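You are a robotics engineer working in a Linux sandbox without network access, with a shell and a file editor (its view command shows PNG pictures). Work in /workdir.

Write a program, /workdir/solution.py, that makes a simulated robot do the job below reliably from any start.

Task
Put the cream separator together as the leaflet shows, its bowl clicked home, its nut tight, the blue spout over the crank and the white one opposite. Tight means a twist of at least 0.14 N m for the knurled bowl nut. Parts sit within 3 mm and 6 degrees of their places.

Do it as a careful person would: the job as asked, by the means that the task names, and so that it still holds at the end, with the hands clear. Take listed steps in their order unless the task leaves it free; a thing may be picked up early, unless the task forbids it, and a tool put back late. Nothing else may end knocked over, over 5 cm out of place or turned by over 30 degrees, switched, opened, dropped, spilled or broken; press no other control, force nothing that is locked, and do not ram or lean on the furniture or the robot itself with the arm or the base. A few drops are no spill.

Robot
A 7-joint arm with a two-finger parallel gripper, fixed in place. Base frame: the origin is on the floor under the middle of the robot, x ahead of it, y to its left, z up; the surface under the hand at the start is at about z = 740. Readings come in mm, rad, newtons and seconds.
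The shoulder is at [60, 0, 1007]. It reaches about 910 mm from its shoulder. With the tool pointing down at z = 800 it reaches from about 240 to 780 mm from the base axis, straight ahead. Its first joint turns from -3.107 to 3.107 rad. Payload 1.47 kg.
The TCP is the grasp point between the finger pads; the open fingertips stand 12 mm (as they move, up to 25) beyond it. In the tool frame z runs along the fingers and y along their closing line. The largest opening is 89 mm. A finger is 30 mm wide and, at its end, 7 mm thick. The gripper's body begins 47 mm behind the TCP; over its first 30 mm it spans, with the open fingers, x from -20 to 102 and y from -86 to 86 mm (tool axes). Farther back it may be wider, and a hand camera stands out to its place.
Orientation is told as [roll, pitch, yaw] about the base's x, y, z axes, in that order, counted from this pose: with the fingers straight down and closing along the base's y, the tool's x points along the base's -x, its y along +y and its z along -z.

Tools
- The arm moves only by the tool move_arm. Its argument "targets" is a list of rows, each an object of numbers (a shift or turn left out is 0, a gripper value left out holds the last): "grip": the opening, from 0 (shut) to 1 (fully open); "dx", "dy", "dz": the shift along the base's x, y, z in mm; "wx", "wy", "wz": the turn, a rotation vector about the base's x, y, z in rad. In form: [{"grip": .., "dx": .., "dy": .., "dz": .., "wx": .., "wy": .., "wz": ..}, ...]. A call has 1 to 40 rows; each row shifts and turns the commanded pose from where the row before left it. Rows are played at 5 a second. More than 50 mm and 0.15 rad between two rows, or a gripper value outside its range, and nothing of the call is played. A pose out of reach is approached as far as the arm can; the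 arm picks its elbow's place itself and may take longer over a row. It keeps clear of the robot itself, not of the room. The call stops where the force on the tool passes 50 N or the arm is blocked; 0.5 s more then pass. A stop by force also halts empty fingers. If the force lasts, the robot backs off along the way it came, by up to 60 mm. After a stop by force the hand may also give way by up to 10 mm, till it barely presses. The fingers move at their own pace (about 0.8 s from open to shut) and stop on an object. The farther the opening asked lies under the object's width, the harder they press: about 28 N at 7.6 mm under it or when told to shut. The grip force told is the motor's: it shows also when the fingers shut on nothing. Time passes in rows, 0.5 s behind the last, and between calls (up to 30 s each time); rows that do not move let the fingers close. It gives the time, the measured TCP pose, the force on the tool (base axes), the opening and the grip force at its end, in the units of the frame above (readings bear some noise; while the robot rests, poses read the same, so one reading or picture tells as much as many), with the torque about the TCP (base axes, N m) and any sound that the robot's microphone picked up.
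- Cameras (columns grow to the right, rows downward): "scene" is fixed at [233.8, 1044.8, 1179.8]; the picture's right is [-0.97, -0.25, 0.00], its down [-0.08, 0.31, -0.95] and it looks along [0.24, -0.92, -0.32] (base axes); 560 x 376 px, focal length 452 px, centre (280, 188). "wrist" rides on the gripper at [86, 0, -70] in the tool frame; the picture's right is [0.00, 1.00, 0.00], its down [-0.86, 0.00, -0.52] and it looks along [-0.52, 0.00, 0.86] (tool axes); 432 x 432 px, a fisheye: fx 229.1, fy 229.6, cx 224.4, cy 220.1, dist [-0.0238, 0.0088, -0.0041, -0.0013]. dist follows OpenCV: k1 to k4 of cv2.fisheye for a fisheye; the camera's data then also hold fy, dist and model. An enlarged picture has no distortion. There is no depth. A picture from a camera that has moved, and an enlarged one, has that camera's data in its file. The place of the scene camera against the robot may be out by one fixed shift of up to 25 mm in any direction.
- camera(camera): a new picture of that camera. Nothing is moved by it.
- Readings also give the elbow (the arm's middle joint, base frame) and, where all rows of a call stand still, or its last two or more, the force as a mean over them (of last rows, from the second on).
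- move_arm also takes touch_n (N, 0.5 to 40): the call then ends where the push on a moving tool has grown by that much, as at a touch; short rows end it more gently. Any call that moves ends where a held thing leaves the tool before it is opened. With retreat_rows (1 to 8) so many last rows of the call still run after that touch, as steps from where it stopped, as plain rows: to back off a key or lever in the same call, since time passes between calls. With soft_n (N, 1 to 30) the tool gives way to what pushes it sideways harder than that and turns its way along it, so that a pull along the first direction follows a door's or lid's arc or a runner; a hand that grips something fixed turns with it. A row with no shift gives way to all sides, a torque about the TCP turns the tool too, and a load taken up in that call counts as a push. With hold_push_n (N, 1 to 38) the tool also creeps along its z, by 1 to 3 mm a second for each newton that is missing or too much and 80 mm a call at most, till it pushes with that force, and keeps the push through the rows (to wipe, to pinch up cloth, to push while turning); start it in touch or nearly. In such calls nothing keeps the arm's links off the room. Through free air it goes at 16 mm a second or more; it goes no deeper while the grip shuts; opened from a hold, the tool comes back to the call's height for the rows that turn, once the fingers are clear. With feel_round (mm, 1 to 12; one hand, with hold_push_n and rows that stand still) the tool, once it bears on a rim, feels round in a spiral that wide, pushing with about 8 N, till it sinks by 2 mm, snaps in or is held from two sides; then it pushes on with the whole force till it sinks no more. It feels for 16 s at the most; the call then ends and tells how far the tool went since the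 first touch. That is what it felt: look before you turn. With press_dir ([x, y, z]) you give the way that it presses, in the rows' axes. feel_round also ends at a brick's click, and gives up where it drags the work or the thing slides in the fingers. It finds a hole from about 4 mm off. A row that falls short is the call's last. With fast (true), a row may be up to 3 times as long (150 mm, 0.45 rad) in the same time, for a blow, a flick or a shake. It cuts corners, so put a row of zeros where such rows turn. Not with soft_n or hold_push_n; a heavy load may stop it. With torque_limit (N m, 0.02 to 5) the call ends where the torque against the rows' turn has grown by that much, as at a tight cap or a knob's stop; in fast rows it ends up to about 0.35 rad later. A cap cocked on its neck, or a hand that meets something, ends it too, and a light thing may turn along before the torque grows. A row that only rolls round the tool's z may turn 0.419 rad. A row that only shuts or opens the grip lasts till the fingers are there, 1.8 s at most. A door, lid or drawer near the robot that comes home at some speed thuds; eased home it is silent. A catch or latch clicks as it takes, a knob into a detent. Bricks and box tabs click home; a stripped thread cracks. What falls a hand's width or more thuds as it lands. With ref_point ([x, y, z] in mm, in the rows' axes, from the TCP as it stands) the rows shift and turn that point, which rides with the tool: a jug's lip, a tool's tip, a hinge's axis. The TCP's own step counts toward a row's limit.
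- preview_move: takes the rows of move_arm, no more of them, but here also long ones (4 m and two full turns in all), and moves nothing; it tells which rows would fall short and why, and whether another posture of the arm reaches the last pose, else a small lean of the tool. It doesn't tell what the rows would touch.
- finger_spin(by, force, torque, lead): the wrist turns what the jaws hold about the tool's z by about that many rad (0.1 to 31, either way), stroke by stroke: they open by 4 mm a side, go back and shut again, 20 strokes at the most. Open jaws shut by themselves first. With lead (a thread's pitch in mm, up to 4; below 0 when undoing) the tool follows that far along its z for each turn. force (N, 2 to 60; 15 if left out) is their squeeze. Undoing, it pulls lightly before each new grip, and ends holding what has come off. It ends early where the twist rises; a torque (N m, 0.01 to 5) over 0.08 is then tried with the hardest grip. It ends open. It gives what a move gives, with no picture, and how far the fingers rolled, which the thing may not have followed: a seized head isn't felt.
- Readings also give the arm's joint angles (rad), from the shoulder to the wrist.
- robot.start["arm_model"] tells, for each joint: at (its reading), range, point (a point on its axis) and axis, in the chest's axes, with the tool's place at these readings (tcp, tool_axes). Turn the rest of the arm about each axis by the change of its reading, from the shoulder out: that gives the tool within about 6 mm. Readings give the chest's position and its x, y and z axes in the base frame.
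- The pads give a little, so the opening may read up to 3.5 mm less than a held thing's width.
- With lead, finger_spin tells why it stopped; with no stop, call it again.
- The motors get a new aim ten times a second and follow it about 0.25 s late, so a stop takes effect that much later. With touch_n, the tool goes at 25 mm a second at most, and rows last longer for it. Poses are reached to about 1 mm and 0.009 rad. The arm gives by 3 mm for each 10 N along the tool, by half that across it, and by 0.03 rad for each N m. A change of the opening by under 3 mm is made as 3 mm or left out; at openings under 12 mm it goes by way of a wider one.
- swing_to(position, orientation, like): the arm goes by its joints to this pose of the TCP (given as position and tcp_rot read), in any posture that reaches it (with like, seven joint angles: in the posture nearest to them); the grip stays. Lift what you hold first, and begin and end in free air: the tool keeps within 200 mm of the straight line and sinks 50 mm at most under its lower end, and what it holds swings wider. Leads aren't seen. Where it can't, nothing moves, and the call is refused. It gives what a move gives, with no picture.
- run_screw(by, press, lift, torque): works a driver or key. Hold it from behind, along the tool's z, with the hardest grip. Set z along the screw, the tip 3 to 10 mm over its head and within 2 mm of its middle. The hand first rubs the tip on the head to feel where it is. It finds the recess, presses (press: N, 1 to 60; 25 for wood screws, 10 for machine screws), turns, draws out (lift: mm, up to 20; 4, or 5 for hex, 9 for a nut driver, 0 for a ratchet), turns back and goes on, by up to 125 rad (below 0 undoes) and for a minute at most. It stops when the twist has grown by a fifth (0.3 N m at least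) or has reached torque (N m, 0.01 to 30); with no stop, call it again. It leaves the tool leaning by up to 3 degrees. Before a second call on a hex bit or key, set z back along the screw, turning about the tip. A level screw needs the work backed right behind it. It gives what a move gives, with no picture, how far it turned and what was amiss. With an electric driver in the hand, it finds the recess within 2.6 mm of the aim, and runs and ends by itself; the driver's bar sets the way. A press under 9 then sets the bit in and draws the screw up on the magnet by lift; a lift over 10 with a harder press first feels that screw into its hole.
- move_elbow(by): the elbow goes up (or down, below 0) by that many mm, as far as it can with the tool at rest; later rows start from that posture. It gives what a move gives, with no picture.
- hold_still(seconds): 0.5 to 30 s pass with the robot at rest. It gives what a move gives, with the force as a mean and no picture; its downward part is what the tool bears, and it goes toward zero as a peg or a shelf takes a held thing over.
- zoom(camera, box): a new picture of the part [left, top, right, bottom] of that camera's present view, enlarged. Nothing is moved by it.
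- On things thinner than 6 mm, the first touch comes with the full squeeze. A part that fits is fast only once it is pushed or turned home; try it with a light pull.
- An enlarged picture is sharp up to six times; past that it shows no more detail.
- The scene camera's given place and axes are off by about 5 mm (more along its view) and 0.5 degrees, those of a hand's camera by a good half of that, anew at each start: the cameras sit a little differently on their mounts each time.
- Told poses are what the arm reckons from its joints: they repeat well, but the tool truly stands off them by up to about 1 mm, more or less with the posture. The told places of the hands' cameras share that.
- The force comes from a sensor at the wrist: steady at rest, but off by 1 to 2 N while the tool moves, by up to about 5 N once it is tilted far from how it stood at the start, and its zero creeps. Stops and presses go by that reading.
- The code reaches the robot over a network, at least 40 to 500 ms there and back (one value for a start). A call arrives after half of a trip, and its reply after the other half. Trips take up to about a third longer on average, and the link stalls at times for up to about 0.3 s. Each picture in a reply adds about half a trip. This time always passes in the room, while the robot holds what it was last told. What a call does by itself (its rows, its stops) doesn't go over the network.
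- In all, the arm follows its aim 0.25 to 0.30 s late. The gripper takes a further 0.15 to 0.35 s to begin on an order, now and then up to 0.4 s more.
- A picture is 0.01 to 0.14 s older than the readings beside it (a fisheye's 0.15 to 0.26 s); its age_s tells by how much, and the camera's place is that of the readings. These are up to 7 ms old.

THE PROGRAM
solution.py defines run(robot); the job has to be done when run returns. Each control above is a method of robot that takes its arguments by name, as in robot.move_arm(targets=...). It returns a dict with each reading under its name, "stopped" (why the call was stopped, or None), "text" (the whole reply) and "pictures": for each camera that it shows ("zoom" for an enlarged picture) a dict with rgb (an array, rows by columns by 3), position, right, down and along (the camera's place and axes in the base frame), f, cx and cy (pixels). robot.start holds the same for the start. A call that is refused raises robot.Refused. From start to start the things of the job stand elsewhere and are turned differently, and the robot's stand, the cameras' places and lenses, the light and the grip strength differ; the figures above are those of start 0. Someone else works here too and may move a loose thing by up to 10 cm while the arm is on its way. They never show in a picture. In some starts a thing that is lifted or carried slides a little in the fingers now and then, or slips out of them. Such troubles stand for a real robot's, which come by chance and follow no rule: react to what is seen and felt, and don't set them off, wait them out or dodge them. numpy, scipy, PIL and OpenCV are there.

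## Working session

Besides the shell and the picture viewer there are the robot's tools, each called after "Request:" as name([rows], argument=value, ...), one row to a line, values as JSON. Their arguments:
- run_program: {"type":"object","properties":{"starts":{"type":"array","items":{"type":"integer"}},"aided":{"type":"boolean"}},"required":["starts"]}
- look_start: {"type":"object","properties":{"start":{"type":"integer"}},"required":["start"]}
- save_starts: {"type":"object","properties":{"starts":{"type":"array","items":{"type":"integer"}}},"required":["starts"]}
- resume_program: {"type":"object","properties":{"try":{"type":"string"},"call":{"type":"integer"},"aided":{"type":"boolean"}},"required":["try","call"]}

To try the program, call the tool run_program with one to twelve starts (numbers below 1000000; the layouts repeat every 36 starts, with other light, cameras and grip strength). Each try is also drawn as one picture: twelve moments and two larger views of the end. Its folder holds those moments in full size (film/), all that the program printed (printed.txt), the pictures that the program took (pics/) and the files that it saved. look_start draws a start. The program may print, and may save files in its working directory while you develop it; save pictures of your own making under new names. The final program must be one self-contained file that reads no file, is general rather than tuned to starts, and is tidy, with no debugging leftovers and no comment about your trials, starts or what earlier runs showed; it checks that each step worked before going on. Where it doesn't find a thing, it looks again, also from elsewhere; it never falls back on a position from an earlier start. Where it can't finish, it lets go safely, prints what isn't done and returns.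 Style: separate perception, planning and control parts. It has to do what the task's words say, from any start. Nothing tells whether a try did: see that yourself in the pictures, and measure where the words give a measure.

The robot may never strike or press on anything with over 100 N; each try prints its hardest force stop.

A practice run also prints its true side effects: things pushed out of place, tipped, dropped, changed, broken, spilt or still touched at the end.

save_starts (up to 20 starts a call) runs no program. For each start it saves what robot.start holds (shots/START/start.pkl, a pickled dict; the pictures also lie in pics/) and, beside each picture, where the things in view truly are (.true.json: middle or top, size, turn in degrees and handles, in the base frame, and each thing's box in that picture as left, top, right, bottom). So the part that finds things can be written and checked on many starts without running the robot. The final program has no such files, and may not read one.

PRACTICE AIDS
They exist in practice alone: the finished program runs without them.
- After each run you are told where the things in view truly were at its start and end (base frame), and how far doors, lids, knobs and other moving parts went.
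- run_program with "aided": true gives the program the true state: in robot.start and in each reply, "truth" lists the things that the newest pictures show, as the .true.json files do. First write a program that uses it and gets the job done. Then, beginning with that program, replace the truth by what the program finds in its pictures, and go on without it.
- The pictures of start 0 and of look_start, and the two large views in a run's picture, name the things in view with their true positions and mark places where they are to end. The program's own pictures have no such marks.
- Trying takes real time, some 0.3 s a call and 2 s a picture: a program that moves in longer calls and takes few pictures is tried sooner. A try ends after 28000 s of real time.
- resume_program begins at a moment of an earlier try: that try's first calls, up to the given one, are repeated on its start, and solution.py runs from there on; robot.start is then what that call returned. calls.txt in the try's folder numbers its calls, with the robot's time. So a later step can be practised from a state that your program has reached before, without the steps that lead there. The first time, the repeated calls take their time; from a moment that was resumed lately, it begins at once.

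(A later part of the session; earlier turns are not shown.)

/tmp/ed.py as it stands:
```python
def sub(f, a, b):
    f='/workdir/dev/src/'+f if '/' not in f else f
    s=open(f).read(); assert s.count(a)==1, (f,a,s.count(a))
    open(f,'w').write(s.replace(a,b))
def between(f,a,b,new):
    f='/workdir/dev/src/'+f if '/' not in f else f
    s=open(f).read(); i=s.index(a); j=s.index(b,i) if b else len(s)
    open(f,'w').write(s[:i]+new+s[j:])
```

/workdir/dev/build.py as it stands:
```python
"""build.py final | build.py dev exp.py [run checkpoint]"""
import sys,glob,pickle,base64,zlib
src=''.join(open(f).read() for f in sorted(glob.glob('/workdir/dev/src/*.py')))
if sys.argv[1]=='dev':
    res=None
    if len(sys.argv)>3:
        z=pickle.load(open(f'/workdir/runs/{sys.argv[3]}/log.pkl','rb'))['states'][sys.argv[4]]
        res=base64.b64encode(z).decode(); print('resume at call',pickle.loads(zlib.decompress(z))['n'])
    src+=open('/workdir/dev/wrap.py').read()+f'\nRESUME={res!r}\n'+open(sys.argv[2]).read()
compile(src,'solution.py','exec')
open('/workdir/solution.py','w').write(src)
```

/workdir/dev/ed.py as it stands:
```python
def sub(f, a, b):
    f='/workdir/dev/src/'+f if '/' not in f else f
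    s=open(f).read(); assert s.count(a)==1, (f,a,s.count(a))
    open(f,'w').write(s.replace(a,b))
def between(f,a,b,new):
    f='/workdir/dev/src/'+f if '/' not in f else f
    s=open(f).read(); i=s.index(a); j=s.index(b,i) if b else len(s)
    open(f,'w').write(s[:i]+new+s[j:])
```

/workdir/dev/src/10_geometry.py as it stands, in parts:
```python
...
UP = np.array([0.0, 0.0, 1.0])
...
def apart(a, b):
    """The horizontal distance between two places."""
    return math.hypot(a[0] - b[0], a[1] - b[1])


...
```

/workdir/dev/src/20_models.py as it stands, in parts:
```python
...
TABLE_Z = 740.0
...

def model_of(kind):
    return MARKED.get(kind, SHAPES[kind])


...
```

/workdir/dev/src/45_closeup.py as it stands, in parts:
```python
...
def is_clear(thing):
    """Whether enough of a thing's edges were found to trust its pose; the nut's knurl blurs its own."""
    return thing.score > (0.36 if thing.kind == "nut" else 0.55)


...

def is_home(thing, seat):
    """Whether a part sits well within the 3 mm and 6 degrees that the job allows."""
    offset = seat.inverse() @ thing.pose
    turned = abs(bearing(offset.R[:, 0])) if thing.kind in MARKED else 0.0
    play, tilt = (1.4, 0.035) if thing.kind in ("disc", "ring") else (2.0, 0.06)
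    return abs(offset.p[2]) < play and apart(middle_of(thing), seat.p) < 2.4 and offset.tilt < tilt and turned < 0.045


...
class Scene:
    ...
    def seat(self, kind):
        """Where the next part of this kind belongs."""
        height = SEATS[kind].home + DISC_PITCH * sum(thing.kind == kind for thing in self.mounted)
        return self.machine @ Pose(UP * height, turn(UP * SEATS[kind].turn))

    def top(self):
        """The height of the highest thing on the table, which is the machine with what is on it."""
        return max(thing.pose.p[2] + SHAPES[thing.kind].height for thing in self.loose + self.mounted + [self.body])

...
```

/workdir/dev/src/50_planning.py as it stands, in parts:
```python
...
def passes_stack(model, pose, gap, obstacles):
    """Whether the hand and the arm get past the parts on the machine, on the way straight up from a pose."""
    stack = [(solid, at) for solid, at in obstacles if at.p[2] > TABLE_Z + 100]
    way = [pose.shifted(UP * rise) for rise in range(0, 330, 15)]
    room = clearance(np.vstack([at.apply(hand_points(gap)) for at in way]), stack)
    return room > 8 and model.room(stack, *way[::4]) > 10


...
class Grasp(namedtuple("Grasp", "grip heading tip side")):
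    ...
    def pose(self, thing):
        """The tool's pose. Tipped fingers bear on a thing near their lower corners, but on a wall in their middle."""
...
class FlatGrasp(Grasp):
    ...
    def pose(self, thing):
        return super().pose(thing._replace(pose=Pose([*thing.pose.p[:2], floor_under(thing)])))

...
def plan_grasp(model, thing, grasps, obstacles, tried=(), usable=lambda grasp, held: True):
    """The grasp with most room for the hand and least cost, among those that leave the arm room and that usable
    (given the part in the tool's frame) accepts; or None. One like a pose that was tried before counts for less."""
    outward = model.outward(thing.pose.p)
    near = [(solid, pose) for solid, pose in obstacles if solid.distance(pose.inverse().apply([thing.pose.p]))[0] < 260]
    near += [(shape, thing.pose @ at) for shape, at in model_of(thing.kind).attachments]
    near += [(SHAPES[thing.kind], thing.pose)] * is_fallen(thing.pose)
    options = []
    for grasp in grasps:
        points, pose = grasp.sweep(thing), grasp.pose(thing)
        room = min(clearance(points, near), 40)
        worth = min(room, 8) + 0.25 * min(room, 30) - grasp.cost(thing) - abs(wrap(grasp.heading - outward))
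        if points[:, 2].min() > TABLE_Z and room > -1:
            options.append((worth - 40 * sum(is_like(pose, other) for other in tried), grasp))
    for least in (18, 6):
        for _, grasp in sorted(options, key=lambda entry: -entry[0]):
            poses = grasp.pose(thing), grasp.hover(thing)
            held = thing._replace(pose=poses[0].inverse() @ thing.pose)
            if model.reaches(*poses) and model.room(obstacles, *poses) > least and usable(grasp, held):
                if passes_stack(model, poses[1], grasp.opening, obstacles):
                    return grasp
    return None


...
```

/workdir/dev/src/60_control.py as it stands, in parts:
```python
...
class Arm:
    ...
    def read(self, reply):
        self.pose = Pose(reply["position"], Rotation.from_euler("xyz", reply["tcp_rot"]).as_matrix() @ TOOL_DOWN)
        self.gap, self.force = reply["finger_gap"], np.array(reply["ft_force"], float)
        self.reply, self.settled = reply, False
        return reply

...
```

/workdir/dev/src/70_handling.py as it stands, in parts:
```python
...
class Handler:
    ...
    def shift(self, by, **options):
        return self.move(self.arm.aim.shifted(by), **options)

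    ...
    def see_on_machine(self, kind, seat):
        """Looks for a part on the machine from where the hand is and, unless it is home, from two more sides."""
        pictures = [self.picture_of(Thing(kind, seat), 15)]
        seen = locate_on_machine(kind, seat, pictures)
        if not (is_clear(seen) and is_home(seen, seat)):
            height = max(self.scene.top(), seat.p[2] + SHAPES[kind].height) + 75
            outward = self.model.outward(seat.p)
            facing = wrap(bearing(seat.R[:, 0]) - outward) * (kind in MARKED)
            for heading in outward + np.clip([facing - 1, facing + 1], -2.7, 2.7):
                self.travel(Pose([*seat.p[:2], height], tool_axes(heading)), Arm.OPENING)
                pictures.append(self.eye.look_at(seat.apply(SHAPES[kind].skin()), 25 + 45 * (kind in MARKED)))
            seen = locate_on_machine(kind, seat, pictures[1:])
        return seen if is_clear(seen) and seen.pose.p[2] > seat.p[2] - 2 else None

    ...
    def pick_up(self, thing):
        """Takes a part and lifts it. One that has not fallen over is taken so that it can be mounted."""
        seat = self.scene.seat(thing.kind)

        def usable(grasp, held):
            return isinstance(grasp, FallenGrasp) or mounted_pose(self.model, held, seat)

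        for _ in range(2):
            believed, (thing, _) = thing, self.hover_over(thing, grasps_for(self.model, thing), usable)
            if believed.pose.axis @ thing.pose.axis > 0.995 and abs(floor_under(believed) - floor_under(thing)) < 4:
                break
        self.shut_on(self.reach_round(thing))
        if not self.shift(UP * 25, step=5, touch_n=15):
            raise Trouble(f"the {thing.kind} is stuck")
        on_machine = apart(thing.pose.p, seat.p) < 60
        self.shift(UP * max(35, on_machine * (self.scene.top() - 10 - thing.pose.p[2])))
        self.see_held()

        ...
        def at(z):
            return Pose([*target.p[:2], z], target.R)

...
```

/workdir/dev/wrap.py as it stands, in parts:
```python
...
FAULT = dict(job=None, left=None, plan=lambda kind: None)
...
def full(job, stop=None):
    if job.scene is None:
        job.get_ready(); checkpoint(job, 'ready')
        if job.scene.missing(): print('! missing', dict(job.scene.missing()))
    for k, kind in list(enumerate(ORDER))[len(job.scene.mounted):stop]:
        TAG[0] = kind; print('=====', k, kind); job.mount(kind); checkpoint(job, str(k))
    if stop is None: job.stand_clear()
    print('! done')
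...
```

```bash
cd /workdir; cat > /tmp/e1.py <<'E'
exec(open('/workdir/dev/ed.py').read())
sub('50_planning.py','''                if passes_stack(model, poses[1], grasp.opening, obstacles):''','''                if passes_stack(model, poses[is_on_machine(thing.pose)], grasp.opening, obstacles):''')
sub('50_planning.py','''if at.p[2] > TABLE_Z + 100]''','''if is_on_machine(at)]''')
sub('20_models.py','''def model_of(kind):''','''def is_on_machine(pose):
    return bool(pose.p[2] > TABLE_Z + 110)


def model_of(kind):''')
sub('70_handling.py','''        on_machine = apart(thing.pose.p, seat.p) < 60
        self.shift(UP * max(35, on_machine * (self.scene.top() - 10 - thing.pose.p[2])))''','''        self.shift(UP * max(35, is_on_machine(thing.pose) * (self.scene.top() - 10 - thing.pose.p[2])))''')
E
python3 /tmp/e1.py; sed -n '/===== 13/,/===== 15/p' runs/067_start55/trace.txt | cut -c1-210; ls runs/067_start55; grep -h "^ON white\|^ON blue" runs/05[68]*/trace.txt runs/06[27]*/trace.txt | awk '{print $2, $(NF-2)}' | sort | awk '{a[$1]=a[$1]" "$2} END{for(k in a) print k,a[k]}'
```

```text
===== 13 white spout
GRASP white spout Grasp heading 0.71 (out -0.54) tip 0.00 side -1
 #496 swing {} t943 [519.2, -294.2, 1005.3] F [0.0, -0.2, -0.2] T [0.04, 0.0, 0.0] gap 51.3 0.1 
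 #497 move_ {'d': [0.0, 0.0, 0.0], 'g': 13.0} t945 [519.3, -294.3, 1005.4] F [0.0, 0.0, 0.2] T [0.01, -0.01, -0.01] gap 13.3 0.0 mean force: [-0.02, -0.15, 0.26]
 #498 move_ {'d': [0.0, 0.0, -138.2]} t946 [519.4, -294.7, 867.6] F [0.0, 0.2, 0.6] T [-0.03, -0.01, 0.0] gap 13.3 0.1 
 #499 picture 132
SEE white spout [ 484.05 -252.76  740.  ] tilt 0.0 yaw 101.0 moved [0.05 0.24 0.  ] share 0.84
 #500 move_ {'d': [0.0, 0.2, -43.0]} t949 [520.0, -294.3, 823.9] F [0.0, -0.2, 0.6] T [0.02, -0.02, 0.0] gap 13.3 0.1 
 #501 move_ {'touch_n': 4, 'd': [0.0, 0.0, -20.9]} t950 [520.3, -294.5, 803.0] F [0.8, -0.7, 1.0] T [0.07, 0.05, -0.01] gap 13.3 0.0 
 #502 picture 133
SEE white spout [ 484.14 -252.86  740.  ] tilt 0.0 yaw 101.0 moved [ 0.09 -0.09  0.  ] share 0.70
 #503 move_ {'d': [0.0, 0.0, 0.0], 'g': 0.0} t954 [519.8, -294.2, 802.7] F [-0.2, -0.1, 0.2] T [0.07, 0.02, 0.03] gap 5.2 27.0 mean force: [0.11, -0.17, 0.56]
 #504 move_ {'touch_n': 15, 'd': [0.0, 0.0, 25.0]} t955 [520.1, -294.3, 828.0] F [-0.2, -0.1, -0.9] T [-0.05, -0.08, -0.01] gap 5.2 27.0 
 #505 move_ {'d': [0.0, 0.0, 35.0]} t956 [519.3, -294.0, 862.6] F [0.0, -0.3, -0.9] T [-0.01, -0.06, 0.0] gap 5.2 26.6 
 #506 picture 134
! SLID white spout d [-0.38  2.12 -1.49] w [-0.26 -0.48  0.  ] share 0.79 world [ 485.28 -254.93  801.78] tilt 0.7 yaw 101.0
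 #507 move_ {'d': [0.0, 0.0, 181.4]} t959 [519.3, -293.6, 1043.5] F [-0.1, -0.1, -1.7] T [-0.04, -0.05, -0.01] gap 5.5 27.1 
 #508 swing {} t961 [605.2, -47.4, 1043.4] F [0.3, -0.2, -1.0] T [-0.04, 0.0, -0.01] gap 5.2 27.1 
 #509 move_ {'d': [0.0, 0.0, -20.0]} t963 [606.4, -46.3, 1023.6] F [0.0, 0.0, -0.8] T [-0.08, -0.05, 0.0] gap 5.2 26.9 
 #510 picture 135
! SLID white spout d [-1.01  2.6   3.46] w [-2.93 -2.44 -0.03] share 0.76 world [581.29  -2.89 959.44] tilt 3.8 yaw 90.1
 #511 move_ {'d': [-2.0, -1.7, 0.6]} t965 [603.9, -48.1, 1024.1] F [0.7, -0.2, -1.1] T [-0.04, 0.06, 0.0] gap 5.2 27.0 
 #512 picture 136
HELD white spout d [-0.03  0.01  0.11] w [-0.06 -0.   -0.  ] share 0.76 world [579.34  -0.89 962.33] tilt 0.1 yaw 90.1
 #513 move_ {'touch_n': 3, 'd': [0.0, 0.0, -79.7]} t970 [604.6, -48.2, 944.5] F [0.1, 0.0, -0.8] T [-0.09, -0.02, 0.0] gap 5.2 26.9 
 #514 picture 137
HELD white spout d [0.15 0.15 0.04] w [-0.13  0.16 -0.02] share 0.69 world [579.68  -1.06 882.74] tilt 0.2 yaw 90.1
 #515 move_ {'d': [0.2, 0.5, 0.1]} t972 [604.3, -47.4, 944.4] F [0.2, 0.0, -0.9] T [-0.07, -0.01, -0.01] gap 5.2 27.2 
 #516 picture 138
HELD white spout d [ 0.    0.08 -0.01] w [-0.07 -0.01 -0.  ] share 0.68 world [579.51   0.12 882.72] tilt 0.1 yaw 90.1
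 #517 move_ {'d': [0.3, -0.4, 0.4]} t973 [604.7, -48.4, 945.0] F [0.0, 0.0, -1.3] T [-0.07, -0.05, 0.0] gap 5.2 26.9 
 #518 picture 139
HELD white spout d [-0.   -0.03  0.07] w [ 0.    0.01 -0.  ] share 0.67 world [579.66  -0.75 883.17] tilt 0.1 yaw 90.1
 #519 move_ {'touch_n': 3, 'd': [0.0, 0.0, -18.1]} t976 [605.0, -48.0, 931.6] F [0.5, -0.2, 0.7] T [-0.07, 0.02, 0.0] gap 5.2 25.9 stopped in row 10: TOUCH
 #520 move_ {'d': [0.0, 0.0, 0.0], 'g': 10.9} t978 [605.0, -48.0, 931.6] F [0.2, -0.4, 0.4] T [0.05, 0.02, 0.0] gap 10.7 0.1 mean force: [0.2, -0.22, 0.46]
 #521 move_ {'d': [1.9, -3.2, 58.8]} t979 [605.9, -50.7, 990.7] F [-0.1, -0.1, 0.3] T [0.02, -0.03, 0.0] gap 10.7 0.0 
 #522 picture 140
ON white spout [0.01 0.3  0.27] tilt 0.4 yaw -2.5 share 0.81
 #523 hold_ {'seconds': 0.5} t981 [606.1, -50.6, 990.5] F [0.2, -0.3, 0.5] T [0.06, 0.02, 0.0] gap 10.7 0.0 mean force: [0.14, -0.22, 0.4]
== checkpoint 13 call 523
===== 14 blue spout
GRASP blue spout Grasp heading -0.84 (out -0.84) tip 0.00 side 1
 #524 move_ {'d': [0.0, 0.0, 18.9]} t983 [606.6, -51.5, 1008.6] F [0.5, -0.3, 0.2] T [0.05, 0.06, 0.0] gap 10.7 0.2 
 #525 swing {} t984 [477.2, -386.2, 1008.2] F [0.0, -0.3, 0.6] T [0.04, 0.0, 0.0] gap 10.7 0.0 
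 #526 move_ {'d': [0.0, 0.0, 0.0], 'g': 13.0} t986 [477.8, -384.8, 1007.7] F [-0.1, -0.2, 0.3] T [0.04, -0.01, -0.01] gap 13.9 0.0 mean force: [0.07, -0.12, 0.36]
 #527 move_ {'d': [0.0, 0.0, -154.9]} t987 [478.0, -384.8, 853.4] F [0.1, -0.6, 0.8] T [0.1, 0.01, -0.01] gap 13.9 0.0 
 #528 picture 141
SEE blue spout [ 436.38 -420.54  740.  ] tilt 0.0 yaw -19.0 moved [-0.62  0.46  0.  ] share 0.73
 #529 move_ {'d': [-0.6, 0.5, -43.0]} t990 [477.2, -384.5, 810.4] F [0.4, -0.5, 0.7] T [0.08, 0.05, -0.01] gap 13.9 0.0 
 #530 move_ {'touch_n': 4, 'd': [0.0, 0.0, -24.2]} t991 [476.9, -384.6, 786.1] F [0.1, -0.3, 0.2] T [0.05, 0.02, 0.0] gap 13.9 0.0 
 #531 picture 142
SEE blue spout [ 436.38 -420.59  740.  ] tilt 0.0 yaw -19.0 moved [ 0.   -0.06  0.  ] share 0.77
 #532 move_ {'d': [0.0, 0.0, 0.0], 'g': 0.0} t994 [476.9, -384.7, 786.4] F [-0.7, -0.6, 0.6] T [0.05, -0.04, -0.03] gap 5.5 27.0 mean force: [-0.3, -0.29, 0.46]
 #533 move_ {'touch_n': 15, 'd': [0.0, 0.0, 25.0]} t995 [477.0, -384.3, 811.5] F [0.2, -0.2, -0.9] T [0.08, -0.01, 0.0] gap 5.5 26.7 
 #534 move_ {'d': [0.0, 0.0, 35.0]} t996 [477.2, -384.4, 846.7] F [0.0, -0.1, -0.9] T [0.06, -0.04, -0.01] gap 5.5 27.1 
 #535 picture 143
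HELD blue spout d [-1.62 -1.05  0.28] w [-0.   -0.09  0.  ] share 0.84 world [ 436.38 -418.82  799.41] tilt 0.1 yaw -18.9
 #536 move_ {'d': [0.0, 0.0, 183.9]} t999 [477.4, -383.8, 1030.8] F [0.2, -0.3, -0.5] T [0.09, 0.0, 0.0] gap 5.5 26.8 
 #537 swing {} t1002 [625.9, -27.7, 1029.4] F [0.0, -0.3, -0.8] T [0.04, -0.06, 0.0] gap 5.5 27.3 
 #538 move_ {'d': [0.0, 0.0, -20.0]} t1003 [625.5, -27.6, 1009.8] F [0.2, -0.1, -0.8] T [0.02, -0.03, 0.0] gap 5.5 26.9 
 #539 picture 144
HELD blue spout d [-0.   -0.16  0.15] w [ 0.14  0.19 -0.  ] share 0.83 world [579.58  -0.73 963.16] tilt 0.2 yaw -90.1
 #540 move_ {'touch_n': 3, 'd': [0.0, 0.0, -41.7]} t1006 [625.2, -28.4, 968.4] F [0.4, -0.3, -0.7] T [0.04, -0.02, 0.0] gap 5.5 27.2 
 #541 picture 145
HELD blue spout d [ 0.   -0.1  -0.06] w [ 0.15  0.01 -0.  ] share 0.84 world [579.48  -1.   921.3 ] tilt 0.3 yaw -90.1
 #542 move_ {'d': [0.3, 0.5, -0.4]} t1008 [626.1, -27.7, 967.8] F [0.2, -0.4, -0.9] T [0.05, -0.03, -0.01] gap 5.5 26.9 
 #543 picture 146
HELD blue spout d [ 0.03 -0.07 -0.04] w [ 0.06  0.01 -0.  ] share 0.84 world [580.54  -0.81 921.09] tilt 0.3 yaw -90.1
 #544 move_ {'d': [-0.7, 0.3, -0.2]} t1009 [624.9, -27.1, 967.6] F [0.1, -0.2, -0.8] T [0.02, -0.04, -0.01] gap 5.5 27.1 
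 #545 picture 147
HELD blue spout d [ 0.03 -0.02  0.03] w [0.03 0.02 0.  ] share 0.84 world [579.43   0.   920.24] tilt 0.5 yaw -90.1
 #546 move_ {'d': [0.9, -0.4, 0.3]} t1010 [626.3, -27.8, 968.3] F [-0.1, -0.4, -0.6] T [0.06, -0.07, 0.0] gap 5.5 27.5 
 #547 move_ {'touch_n': 3, 'd': [0.0, 0.0, -18.0]} t1013 [626.6, -27.5, 952.9] F [0.2, 0.1, 0.9] T [-0.04, 0.03, 0.0] gap 5.5 27.4 stopped in row 9: TOUCH
 #548 move_ {'d': [0.0, 0.0, 0.0], 'g': 10.9} t1014 [626.6, -27.5, 952.9] F [0.1, -0.2, 0.4] T [0.04, 0.01, 0.0] gap 10.7 0.0 mean force: [0.09, -0.15, 0.33]
 #549 move_ {'d': [0.5, -0.3, 62.2]} t1016 [626.3, -27.6, 1014.4] F [0.5, 0.0, -0.5] T [0.01, 0.07, -0.01] gap 10.7 0.0 
 #550 picture 148
ON blue spout [ 0.06  0.8  -0.26] tilt 0.2 yaw -1.5 share 0.70
 #551 hold_ {'seconds': 0.5} t1018 [626.4, -27.6, 1014.8] F [0.1, 0.0, 0.3] T [0.02, 0.01, -0.01] gap 10.7 0.0 mean force: [0.16, -0.13, 0.16]
== checkpoint 14 call 551
===== 15 chamber
calls.txt
film
film.png
log.pkl
pics
printed.txt
solution.py
trace.txt
white  -0.0 -0.0 -0.0 -0.0 -0.0 -0.5 -1.0 -1.5 -2.0 -2.5 0.0 0.0 0.5 1.0 1.0 1.0 1.0 1.0 1.0 1.5
blue  -0.0 -0.0 -0.5 -0.5 -0.5 -0.5 -0.5 -0.5 -1.0 -1.0 -1.0 -1.5 -1.5 0.0 0.5 0.5 1.0 1.5 1.5 2.0
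```

```bash
cd /workdir; cat > /tmp/e1.py <<'E'
exec(open('/workdir/dev/ed.py').read())
sub('45_closeup.py','''def is_home(thing, seat):
    """Whether a part sits well within the 3 mm and 6 degrees that the job allows."""''','''def is_home(thing, seat, twist=0.04):
    """Whether a part sits well within the 3 mm and 6 degrees that the job allows."""''')
sub('45_closeup.py','''offset.tilt < tilt and turned < 0.045''','''offset.tilt < tilt and turned < twist''')
sub('70_handling.py','''        """Looks for a part on the machine from where the hand is and, unless it is home, from two more sides."""''','''        """Looks for a part on the machine from where the hand is and, unless it is plainly home, from two more sides."""''')
sub('70_handling.py','''        if not (is_clear(seen) and is_home(seen, seat)):''','''        if not (is_clear(seen) and is_home(seen, seat, twist=0.028)):''')
E
python3 /tmp/e1.py; cat > dev/stress_plug.py <<'E'
def experiment(job):
    rng = np.random.default_rng(int(np.abs(job.arm.pose.p).sum() * 10))
    done = set()
    def plan(kind):
        if kind in done: return None
        done.add(kind)
        return rng.uniform(90, 330) if kind in ('plug', 'top disc', 'white spout') else None
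    FAULT['plan'] = plan
    full(job)
E
python3 dev/build.py dev dev/stress_plug.py
```

```text
(no output)
```

Request:
run_program(starts=[72,73,74,75])

```text
start 72: the program ran to its end; ended at 1807 s after 939 calls; force stops 0; side effects: sep tank is still touched; picture: runs/071_start72/film.png
truly, at the start (base frame, mm): bowl ring middle [382.0, 241.0, 753.0], turned -85.0 degrees; disc carrier middle [695.0, 445.0, 762.0], turned 166.0 degrees; separator disc middle [489.0, 449.0, 771.0], turned -92.0 degrees; separator disc middle [487.0, 379.0, 771.0], turned -92.0 degrees; separator disc middle [484.0, 309.0, 771.0], turned -92.0 degrees; separator disc middle [481.0, 239.0, 771.0], turned -92.0 degrees; separator disc middle [573.0, 446.0, 771.0], turned -92.0 degrees; separator disc middle [570.0, 376.0, 771.0], turned -92.0 degrees; separator disc middle [568.0, 306.0, 771.0], turned -92.0 degrees; top disc middle [565.0, 236.0, 777.0], turned -92.0 degrees; bowl hood middle [363.0, 513.0, 768.0], turned -34.0 degrees; skim milk spout middle [480.0, -233.0, 764.0], turned 102.0 degrees; cream spout middle [425.0, -469.0, 756.0], turned 175.0 degrees; float chamber middle [663.0, -139.0, 763.0], turned -8.0 degrees; milk float middle [378.0, 12.0, 750.0], turned 79.0 degrees; milk tank middle [714.0, -445.0, 784.0], turned 153.0 degrees
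truly, at the end (base frame, mm): skim milk spout middle [530.0, 36.0, 892.0], turned -92.0 degrees; cream spout middle [528.0, -34.0, 922.0], turned -91.0 degrees; float chamber middle [529.0, 1.0, 955.0], turned 33.0 degrees; milk float middle [529.0, 1.0, 965.0], turned 34.0 degrees; milk tank middle [224.0, 85.0, 784.0], turned 25.0 degrees; tap plug middle [431.0, -364.0, 749.0], turned 44.0 degrees; separator crank middle [530.0, -92.0, 774.0], turned to 0.0 degrees (shut 0.0, open 360.0)
truly, parts that move: separator crank turns from 0 (shut) to 360 (open) degrees: 0 at the start, 0 to 0 on the way, 0 at the end
5 world [530.84  -0.13 957.11] tilt 0.6 yaw -16.2
! INJECTED white spout [428.5, -231.1, 1046.4]
! LOST white spout [ 428.5 -231.1 1046.4] ['set_on', 'lower_onto', 'bring_over', 'travel', 'check_hold'] call 468
! SLID white spout d [-1.9  -1.52  1.02] w [0.3 0.  0. ] share 0.82 world [ 350.9  -267.22  799.53] tilt 0.4 yaw -60.5
! SLID blue spout d [-1.68 -2.19  0.27] w [ 0.31 -0.01 -0.  ] share 0.84 world [ 460.95 -471.91  798.22] tilt 0.4 yaw 175.5
! OFF blue spout [-0.16 -0.23 -0.46] tilt 0.1 yaw 2.5 share 0.80
! OFF blue spout [-0.26  0.32 -0.73] tilt 0.7 yaw 2.5 share 0.77
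! INJECTED plug [561.7, 164.0, 1134.2]
! LOST plug [ 561.7  164.  1134.2] ['set_on', 'lower_onto', 'bring_over', 'travel', 'check_hold'] call 648
! LOST plug [ 469.84 -399.95  746.81] ['set_on', 'lower_onto', 'target_on'] call 677
! SLID plug d [-26.67   2.24  -6.54] w [ -1.83 -10.67   0.98] share 0.76 world [ 533.56  -18.08 1094.42] tilt 10.9 yaw -88.3
! SLID plug d [ 1.57  0.21 17.59] w [ 0.11 -7.61 -0.04] share 0.96 world [529.91  -4.78 993.63] tilt 7.7 yaw -87.8
! OFF plug [ 4.99  0.44 -8.1 ] tilt 3.0 yaw -0.0 share 0.93
! OFF plug [-0.92 -0.08 -8.12] tilt 0.5 yaw -0.0 share 0.84
! LOST plug [530.45  -0.12 983.2 ] ['note_on_machine'] call 734
! OFF plug [ 5.23 -2.99 -2.01] tilt 4.9 yaw 0.2 share 0.94
! OFF plug [-0.46 -0.34  4.6 ] tilt 0.2 yaw 0.0 share 0.56
! LOST plug [ 529.4   -0.3 1110.3] ['set_on', 'pick_up', 'shift', 'move', 'check_hold'] call 750
! OFF plug [-5.9   3.48  3.48] tilt 14.8 yaw -0.0 share 0.47
! OFF plug [ 1.07 -1.09 -0.3 ] tilt 1.1 yaw 0.0 share 0.00
! LOST plug [ 438.8 -217.   810. ] ['set_on', 'pick_up', 'shift', 'move', 'check_hold'] call 771
! LOST plug [ 468.88 -400.75  745.61] ['set_on', 'lower_onto', 'target_on'] call 799
! LOST plug [ 404.2 -335.9 1128.4] ['set_on', 'lower_onto', 'target_on', 'put_aside', 'travel', 'check_hold'] call 818
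! LOST plug [ 469.16 -400.46  745.61] ['set_on', 'lower_onto', 'target_on'] call 841
! LOST plug [ 469.16 -400.55  745.65] ['set_on', 'lower_onto', 'target_on'] call 865
! LOST plug [ 470.43 -400.9   745.67] ['set_on', 'pick_up', 'reach_round'] call 879
! SLID plug d [ 1.29  0.91 -2.81] w [-0.67  2.29  0.48] share 0.91 world [ 468.8  -401.06  808.11] tilt 88.8 yaw 137.5
! LOST plug [ 468.95 -400.7   745.62] ['set_on', 'lower_onto', 'target_on'] call 903
! LOST plug [ 469.2  -400.59  746.34] ['set_on', 'lower_onto', 'target_on'] call 931
! FAILED plug <run_path>.Trouble: the plug could not be put in its place call 939

start 73: the program ran to its end; ended at 1571 s after 846 calls; force stops 0; side effects: none; picture: runs/071_start73/film.png
truly, at the start (base frame, mm): bowl ring middle [406.0, 219.0, 753.0], turned -81.0 degrees; disc carrier middle [453.0, 99.0, 770.0], turned -27.0 degrees; separator disc middle [501.0, 385.0, 771.0], turned -89.0 degrees; separator disc middle [502.0, 315.0, 771.0], turned -89.0 degrees; separator disc middle [502.0, 245.0, 771.0], turned -89.0 degrees; separator disc middle [503.0, 175.0, 771.0], turned -89.0 degrees; separator disc middle [585.0, 385.0, 771.0], turned -89.0 degrees; separator disc middle [586.0, 315.0, 771.0], turned -89.0 degrees; separator disc middle [586.0, 245.0, 771.0], turned -89.0 degrees; top disc middle [587.0, 175.0, 777.0], turned -89.0 degrees; bowl hood middle [395.0, 425.0, 768.0], turned -11.0 degrees; skim milk spout middle [339.0, -234.0, 764.0], turned 63.0 degrees; cream spout middle [409.0, -509.0, 756.0], turned -19.0 degrees; float chamber middle [533.0, -286.0, 763.0], turned 42.0 degrees; milk float middle [771.0, 209.0, 750.0], turned 112.0 degrees; milk tank middle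 [627.0, -521.0, 784.0], turned 164.0 degrees
truly, at the end (base frame, mm): bowl ring middle [530.0, -51.0, 874.0], turned -99.0 degrees; disc carrier middle [530.0, -50.0, 899.0], turned -116.0 degrees; separator disc middle [530.0, -50.0, 904.0], turned -133.0 degrees; top disc middle [523.0, 156.0, 777.0], turned -93.0 degrees; bowl hood middle [395.0, 425.0, 768.0], turned -11.0 degrees; skim milk spout middle [339.0, -234.0, 764.0], turned 63.0 degrees; cream spout middle [409.0, -509.0, 756.0], turned -19.0 degrees; float chamber middle [533.0, -286.0, 763.0], turned 42.0 degrees; milk float middle [771.0, 209.0, 750.0], turned 112.0 degrees; milk tank middle [627.0, -521.0, 784.0], turned 164.0 degrees; tap plug middle [588.0, 105.0, 804.0], turned -89.0 degrees; bowl bottom middle [530.0, -50.0, 904.0], turned 60.0 degrees; knurled bowl nut middle [691.0, 305.0, 747.0], turned -171.0 degrees; disc holder middle [544.0, 245.0, 760.0], turned -89.0 degrees; ring holder middle [406.0, 219.0, 747.0], turned -81.0 degrees
! INJECTED top disc [526.9, 154.5, 1019.8]
! LOST top disc [ 526.9  154.5 1019.8] ['set_on', 'lower_onto', 'bring_over', 'travel', 'check_hold'] call 366
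! LOST top disc [518.51 160.77 766.45] ['set_on', 'pick_up', 'hover_over', 'see'] call 376
! LOST top disc [518.6  160.81 766.14] ['set_on', 'pick_up', 'hover_over', 'see'] call 388
! LOST top disc [518.35 160.57 767.11] ['set_on', 'pick_up', 'hover_over', 'see'] call 425
! LOST top disc [518.33 160.63 767.12] ['set_on', 'pick_up', 'hover_over', 'see'] call 494
! LOST top disc [518.92 160.69 766.69] ['set_on', 'pick_up', 'hover_over', 'see'] call 569
! LOST top disc [518.74 162.28 768.96] ['set_on', 'pick_up', 'hover_over', 'see'] call 642
! LOST top disc [519.27 162.23 768.79] ['set_on', 'pick_up', 'hover_over', 'see'] call 714
! LOST top disc [518.22 144.97 768.49] ['set_on', 'pick_up', 'hover_over', 'see'] call 782
! FAILED top disc <run_path>.Trouble: the top disc is not to be seen where the hand can get at it call 846

start 74: the program ran to its end; ended at 1301 s after 729 calls; force stops 0; side effects: none; picture: runs/071_start74/film.png
truly, at the start (base frame, mm): bowl ring middle [431.0, 266.0, 753.0], turned -93.0 degrees; disc carrier middle [492.0, 16.0, 768.0], turned -153.0 degrees; separator disc middle [613.0, 433.0, 771.0], turned -99.0 degrees; separator disc middle [602.0, 363.0, 771.0], turned -99.0 degrees; separator disc middle [592.0, 294.0, 771.0], turned -99.0 degrees; separator disc middle [581.0, 225.0, 771.0], turned -99.0 degrees; separator disc middle [696.0, 420.0, 771.0], turned -99.0 degrees; separator disc middle [685.0, 351.0, 771.0], turned -99.0 degrees; separator disc middle [675.0, 281.0, 771.0], turned -99.0 degrees; top disc middle [664.0, 212.0, 777.0], turned -99.0 degrees; bowl hood middle [408.0, 376.0, 768.0], turned 5.0 degrees; skim milk spout middle [455.0, -177.0, 764.0], turned 26.0 degrees; cream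 spout middle [475.0, -456.0, 756.0], turned -74.0 degrees; float chamber middle [661.0, -197.0, 763.0], turned -172.0 degrees; milk float middle [715.0, 37.0, 750.0], turned 169.0 degrees; milk tank middle [690.0, -409.0, 784.0], turned 152.0 degrees
truly, at the end (base frame, mm): skim milk spout middle [580.0, 34.0, 892.0], turned -90.0 degrees; cream spout middle [580.0, -35.0, 922.0], turned -90.0 degrees; float chamber middle [580.0, 1.0, 955.0], turned -154.0 degrees; milk tank middle [581.0, 0.0, 1015.0], turned -147.0 degrees; tap plug middle [580.0, 0.0, 1035.0], turned -155.0 degrees
! INJECTED top disc [623.9, 139.1, 1019.1]
! LOST top disc [ 623.9  139.1 1019.1] ['set_on', 'lower_onto', 'bring_over', 'travel', 'check_hold'] call 359
! OFF nut [-0.09 -0.89 -2.34] tilt 0.9 yaw 0.0 share 0.59
! INJECTED white spout [541.8, -108.0, 1046.8]
! LOST white spout [ 541.8 -108.  1046.8] ['set_on', 'lower_onto', 'bring_over', 'travel', 'check_hold'] call 483
! OFF white spout [-6.38 -0.18  3.26] tilt 3.9 yaw 0.0 share 0.43
! OFF white spout [-0.58  0.15  1.81] tilt 1.6 yaw 0.0 share 0.00
! LOST blue spout [ 466.71 -423.29  740.  ] ['set_on', 'pick_up', 'reach_round', 'see'] call 531
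! INJECTED plug [579.5, 126.0, 1116.5]
! LOST plug [ 579.5  126.  1116.5] ['set_on', 'lower_onto', 'bring_over', 'travel', 'check_hold'] call 653
! OFF plug [-0.15 -0.25  0.79] tilt 0.2 yaw 0.0 share 0.00
! OFF plug [-0.08  0.56 -1.11] tilt 0.6 yaw -0.0 share 0.00
! LOST plug [ 517.84 -318.32  746.62] ['set_on', 'lower_onto', 'target_on'] call 686
! done

start 75: the program ran to its end; ended at 1134 s after 574 calls; force stops 0; side effects: sep skim on the floor; picture: runs/071_start75/film.png
truly, at the start (base frame, mm): bowl ring middle [497.0, 127.0, 753.0], turned -79.0 degrees; disc carrier middle [766.0, 314.0, 762.0], turned 119.0 degrees; separator disc middle [603.0, 345.0, 771.0], turned -90.0 degrees; separator disc middle [603.0, 275.0, 771.0], turned -90.0 degrees; separator disc middle [603.0, 205.0, 771.0], turned -90.0 degrees; separator disc middle [603.0, 135.0, 771.0], turned -90.0 degrees; separator disc middle [687.0, 345.0, 771.0], turned -90.0 degrees; separator disc middle [687.0, 275.0, 771.0], turned -90.0 degrees; separator disc middle [687.0, 205.0, 771.0], turned -90.0 degrees; top disc middle [687.0, 135.0, 777.0], turned -90.0 degrees; bowl hood middle [457.0, 337.0, 768.0], turned 180.0 degrees; skim milk spout middle [494.0, -168.0, 764.0], turned -79.0 degrees; cream spout middle [459.0, -516.0, 756.0], turned -96.0 degrees; float chamber middle [751.0, -260.0, 763.0], turned 3.0 degrees; milk float middle [797.0, -10.0, 750.0], turned -3.0 degrees; milk tank middle [651.0, -490.0, 784.0], turned -163.0 degrees
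truly, at the end (base frame, mm): bowl ring middle [630.0, -101.0, 874.0], turned -103.0 degrees; bowl hood middle [630.0, -100.0, 904.0], turned 130.0 degrees; cream spout middle [459.0, -516.0, 756.0], turned -96.0 degrees; float chamber middle [751.0, -260.0, 763.0], turned 3.0 degrees; milk float middle [797.0, -10.0, 750.0], turned -3.0 degrees; milk tank middle [651.0, -490.0, 784.0], turned -163.0 degrees; tap plug middle [688.0, 64.0, 804.0], turned -90.0 degrees; bowl bottom middle [630.0, -100.0, 904.0], turned 95.0 degrees; knurled bowl nut middle [630.0, -100.0, 941.0], turned -110.0 degrees
! INJECTED top disc [655.2, 61.2, 1020.3]
! LOST top disc [ 655.2   61.2 1020.3] ['set_on', 'lower_onto', 'bring_over', 'travel', 'check_hold'] call 343
! INJECTED white spout [501.5, -143.3, 1047.4]
! LOST white spout [ 501.5 -143.3 1047.4] ['set_on', 'lower_onto', 'bring_over', 'travel', 'check_hold'] call 450
! LOST white spout [942.83 360.37 769.45] ['set_on', 'pick_up', 'hover_over', 'go_over'] call 510
! FAILED white spout <run_path>.Trouble: the white spout is not to be seen where the hand can get at it call 574
```

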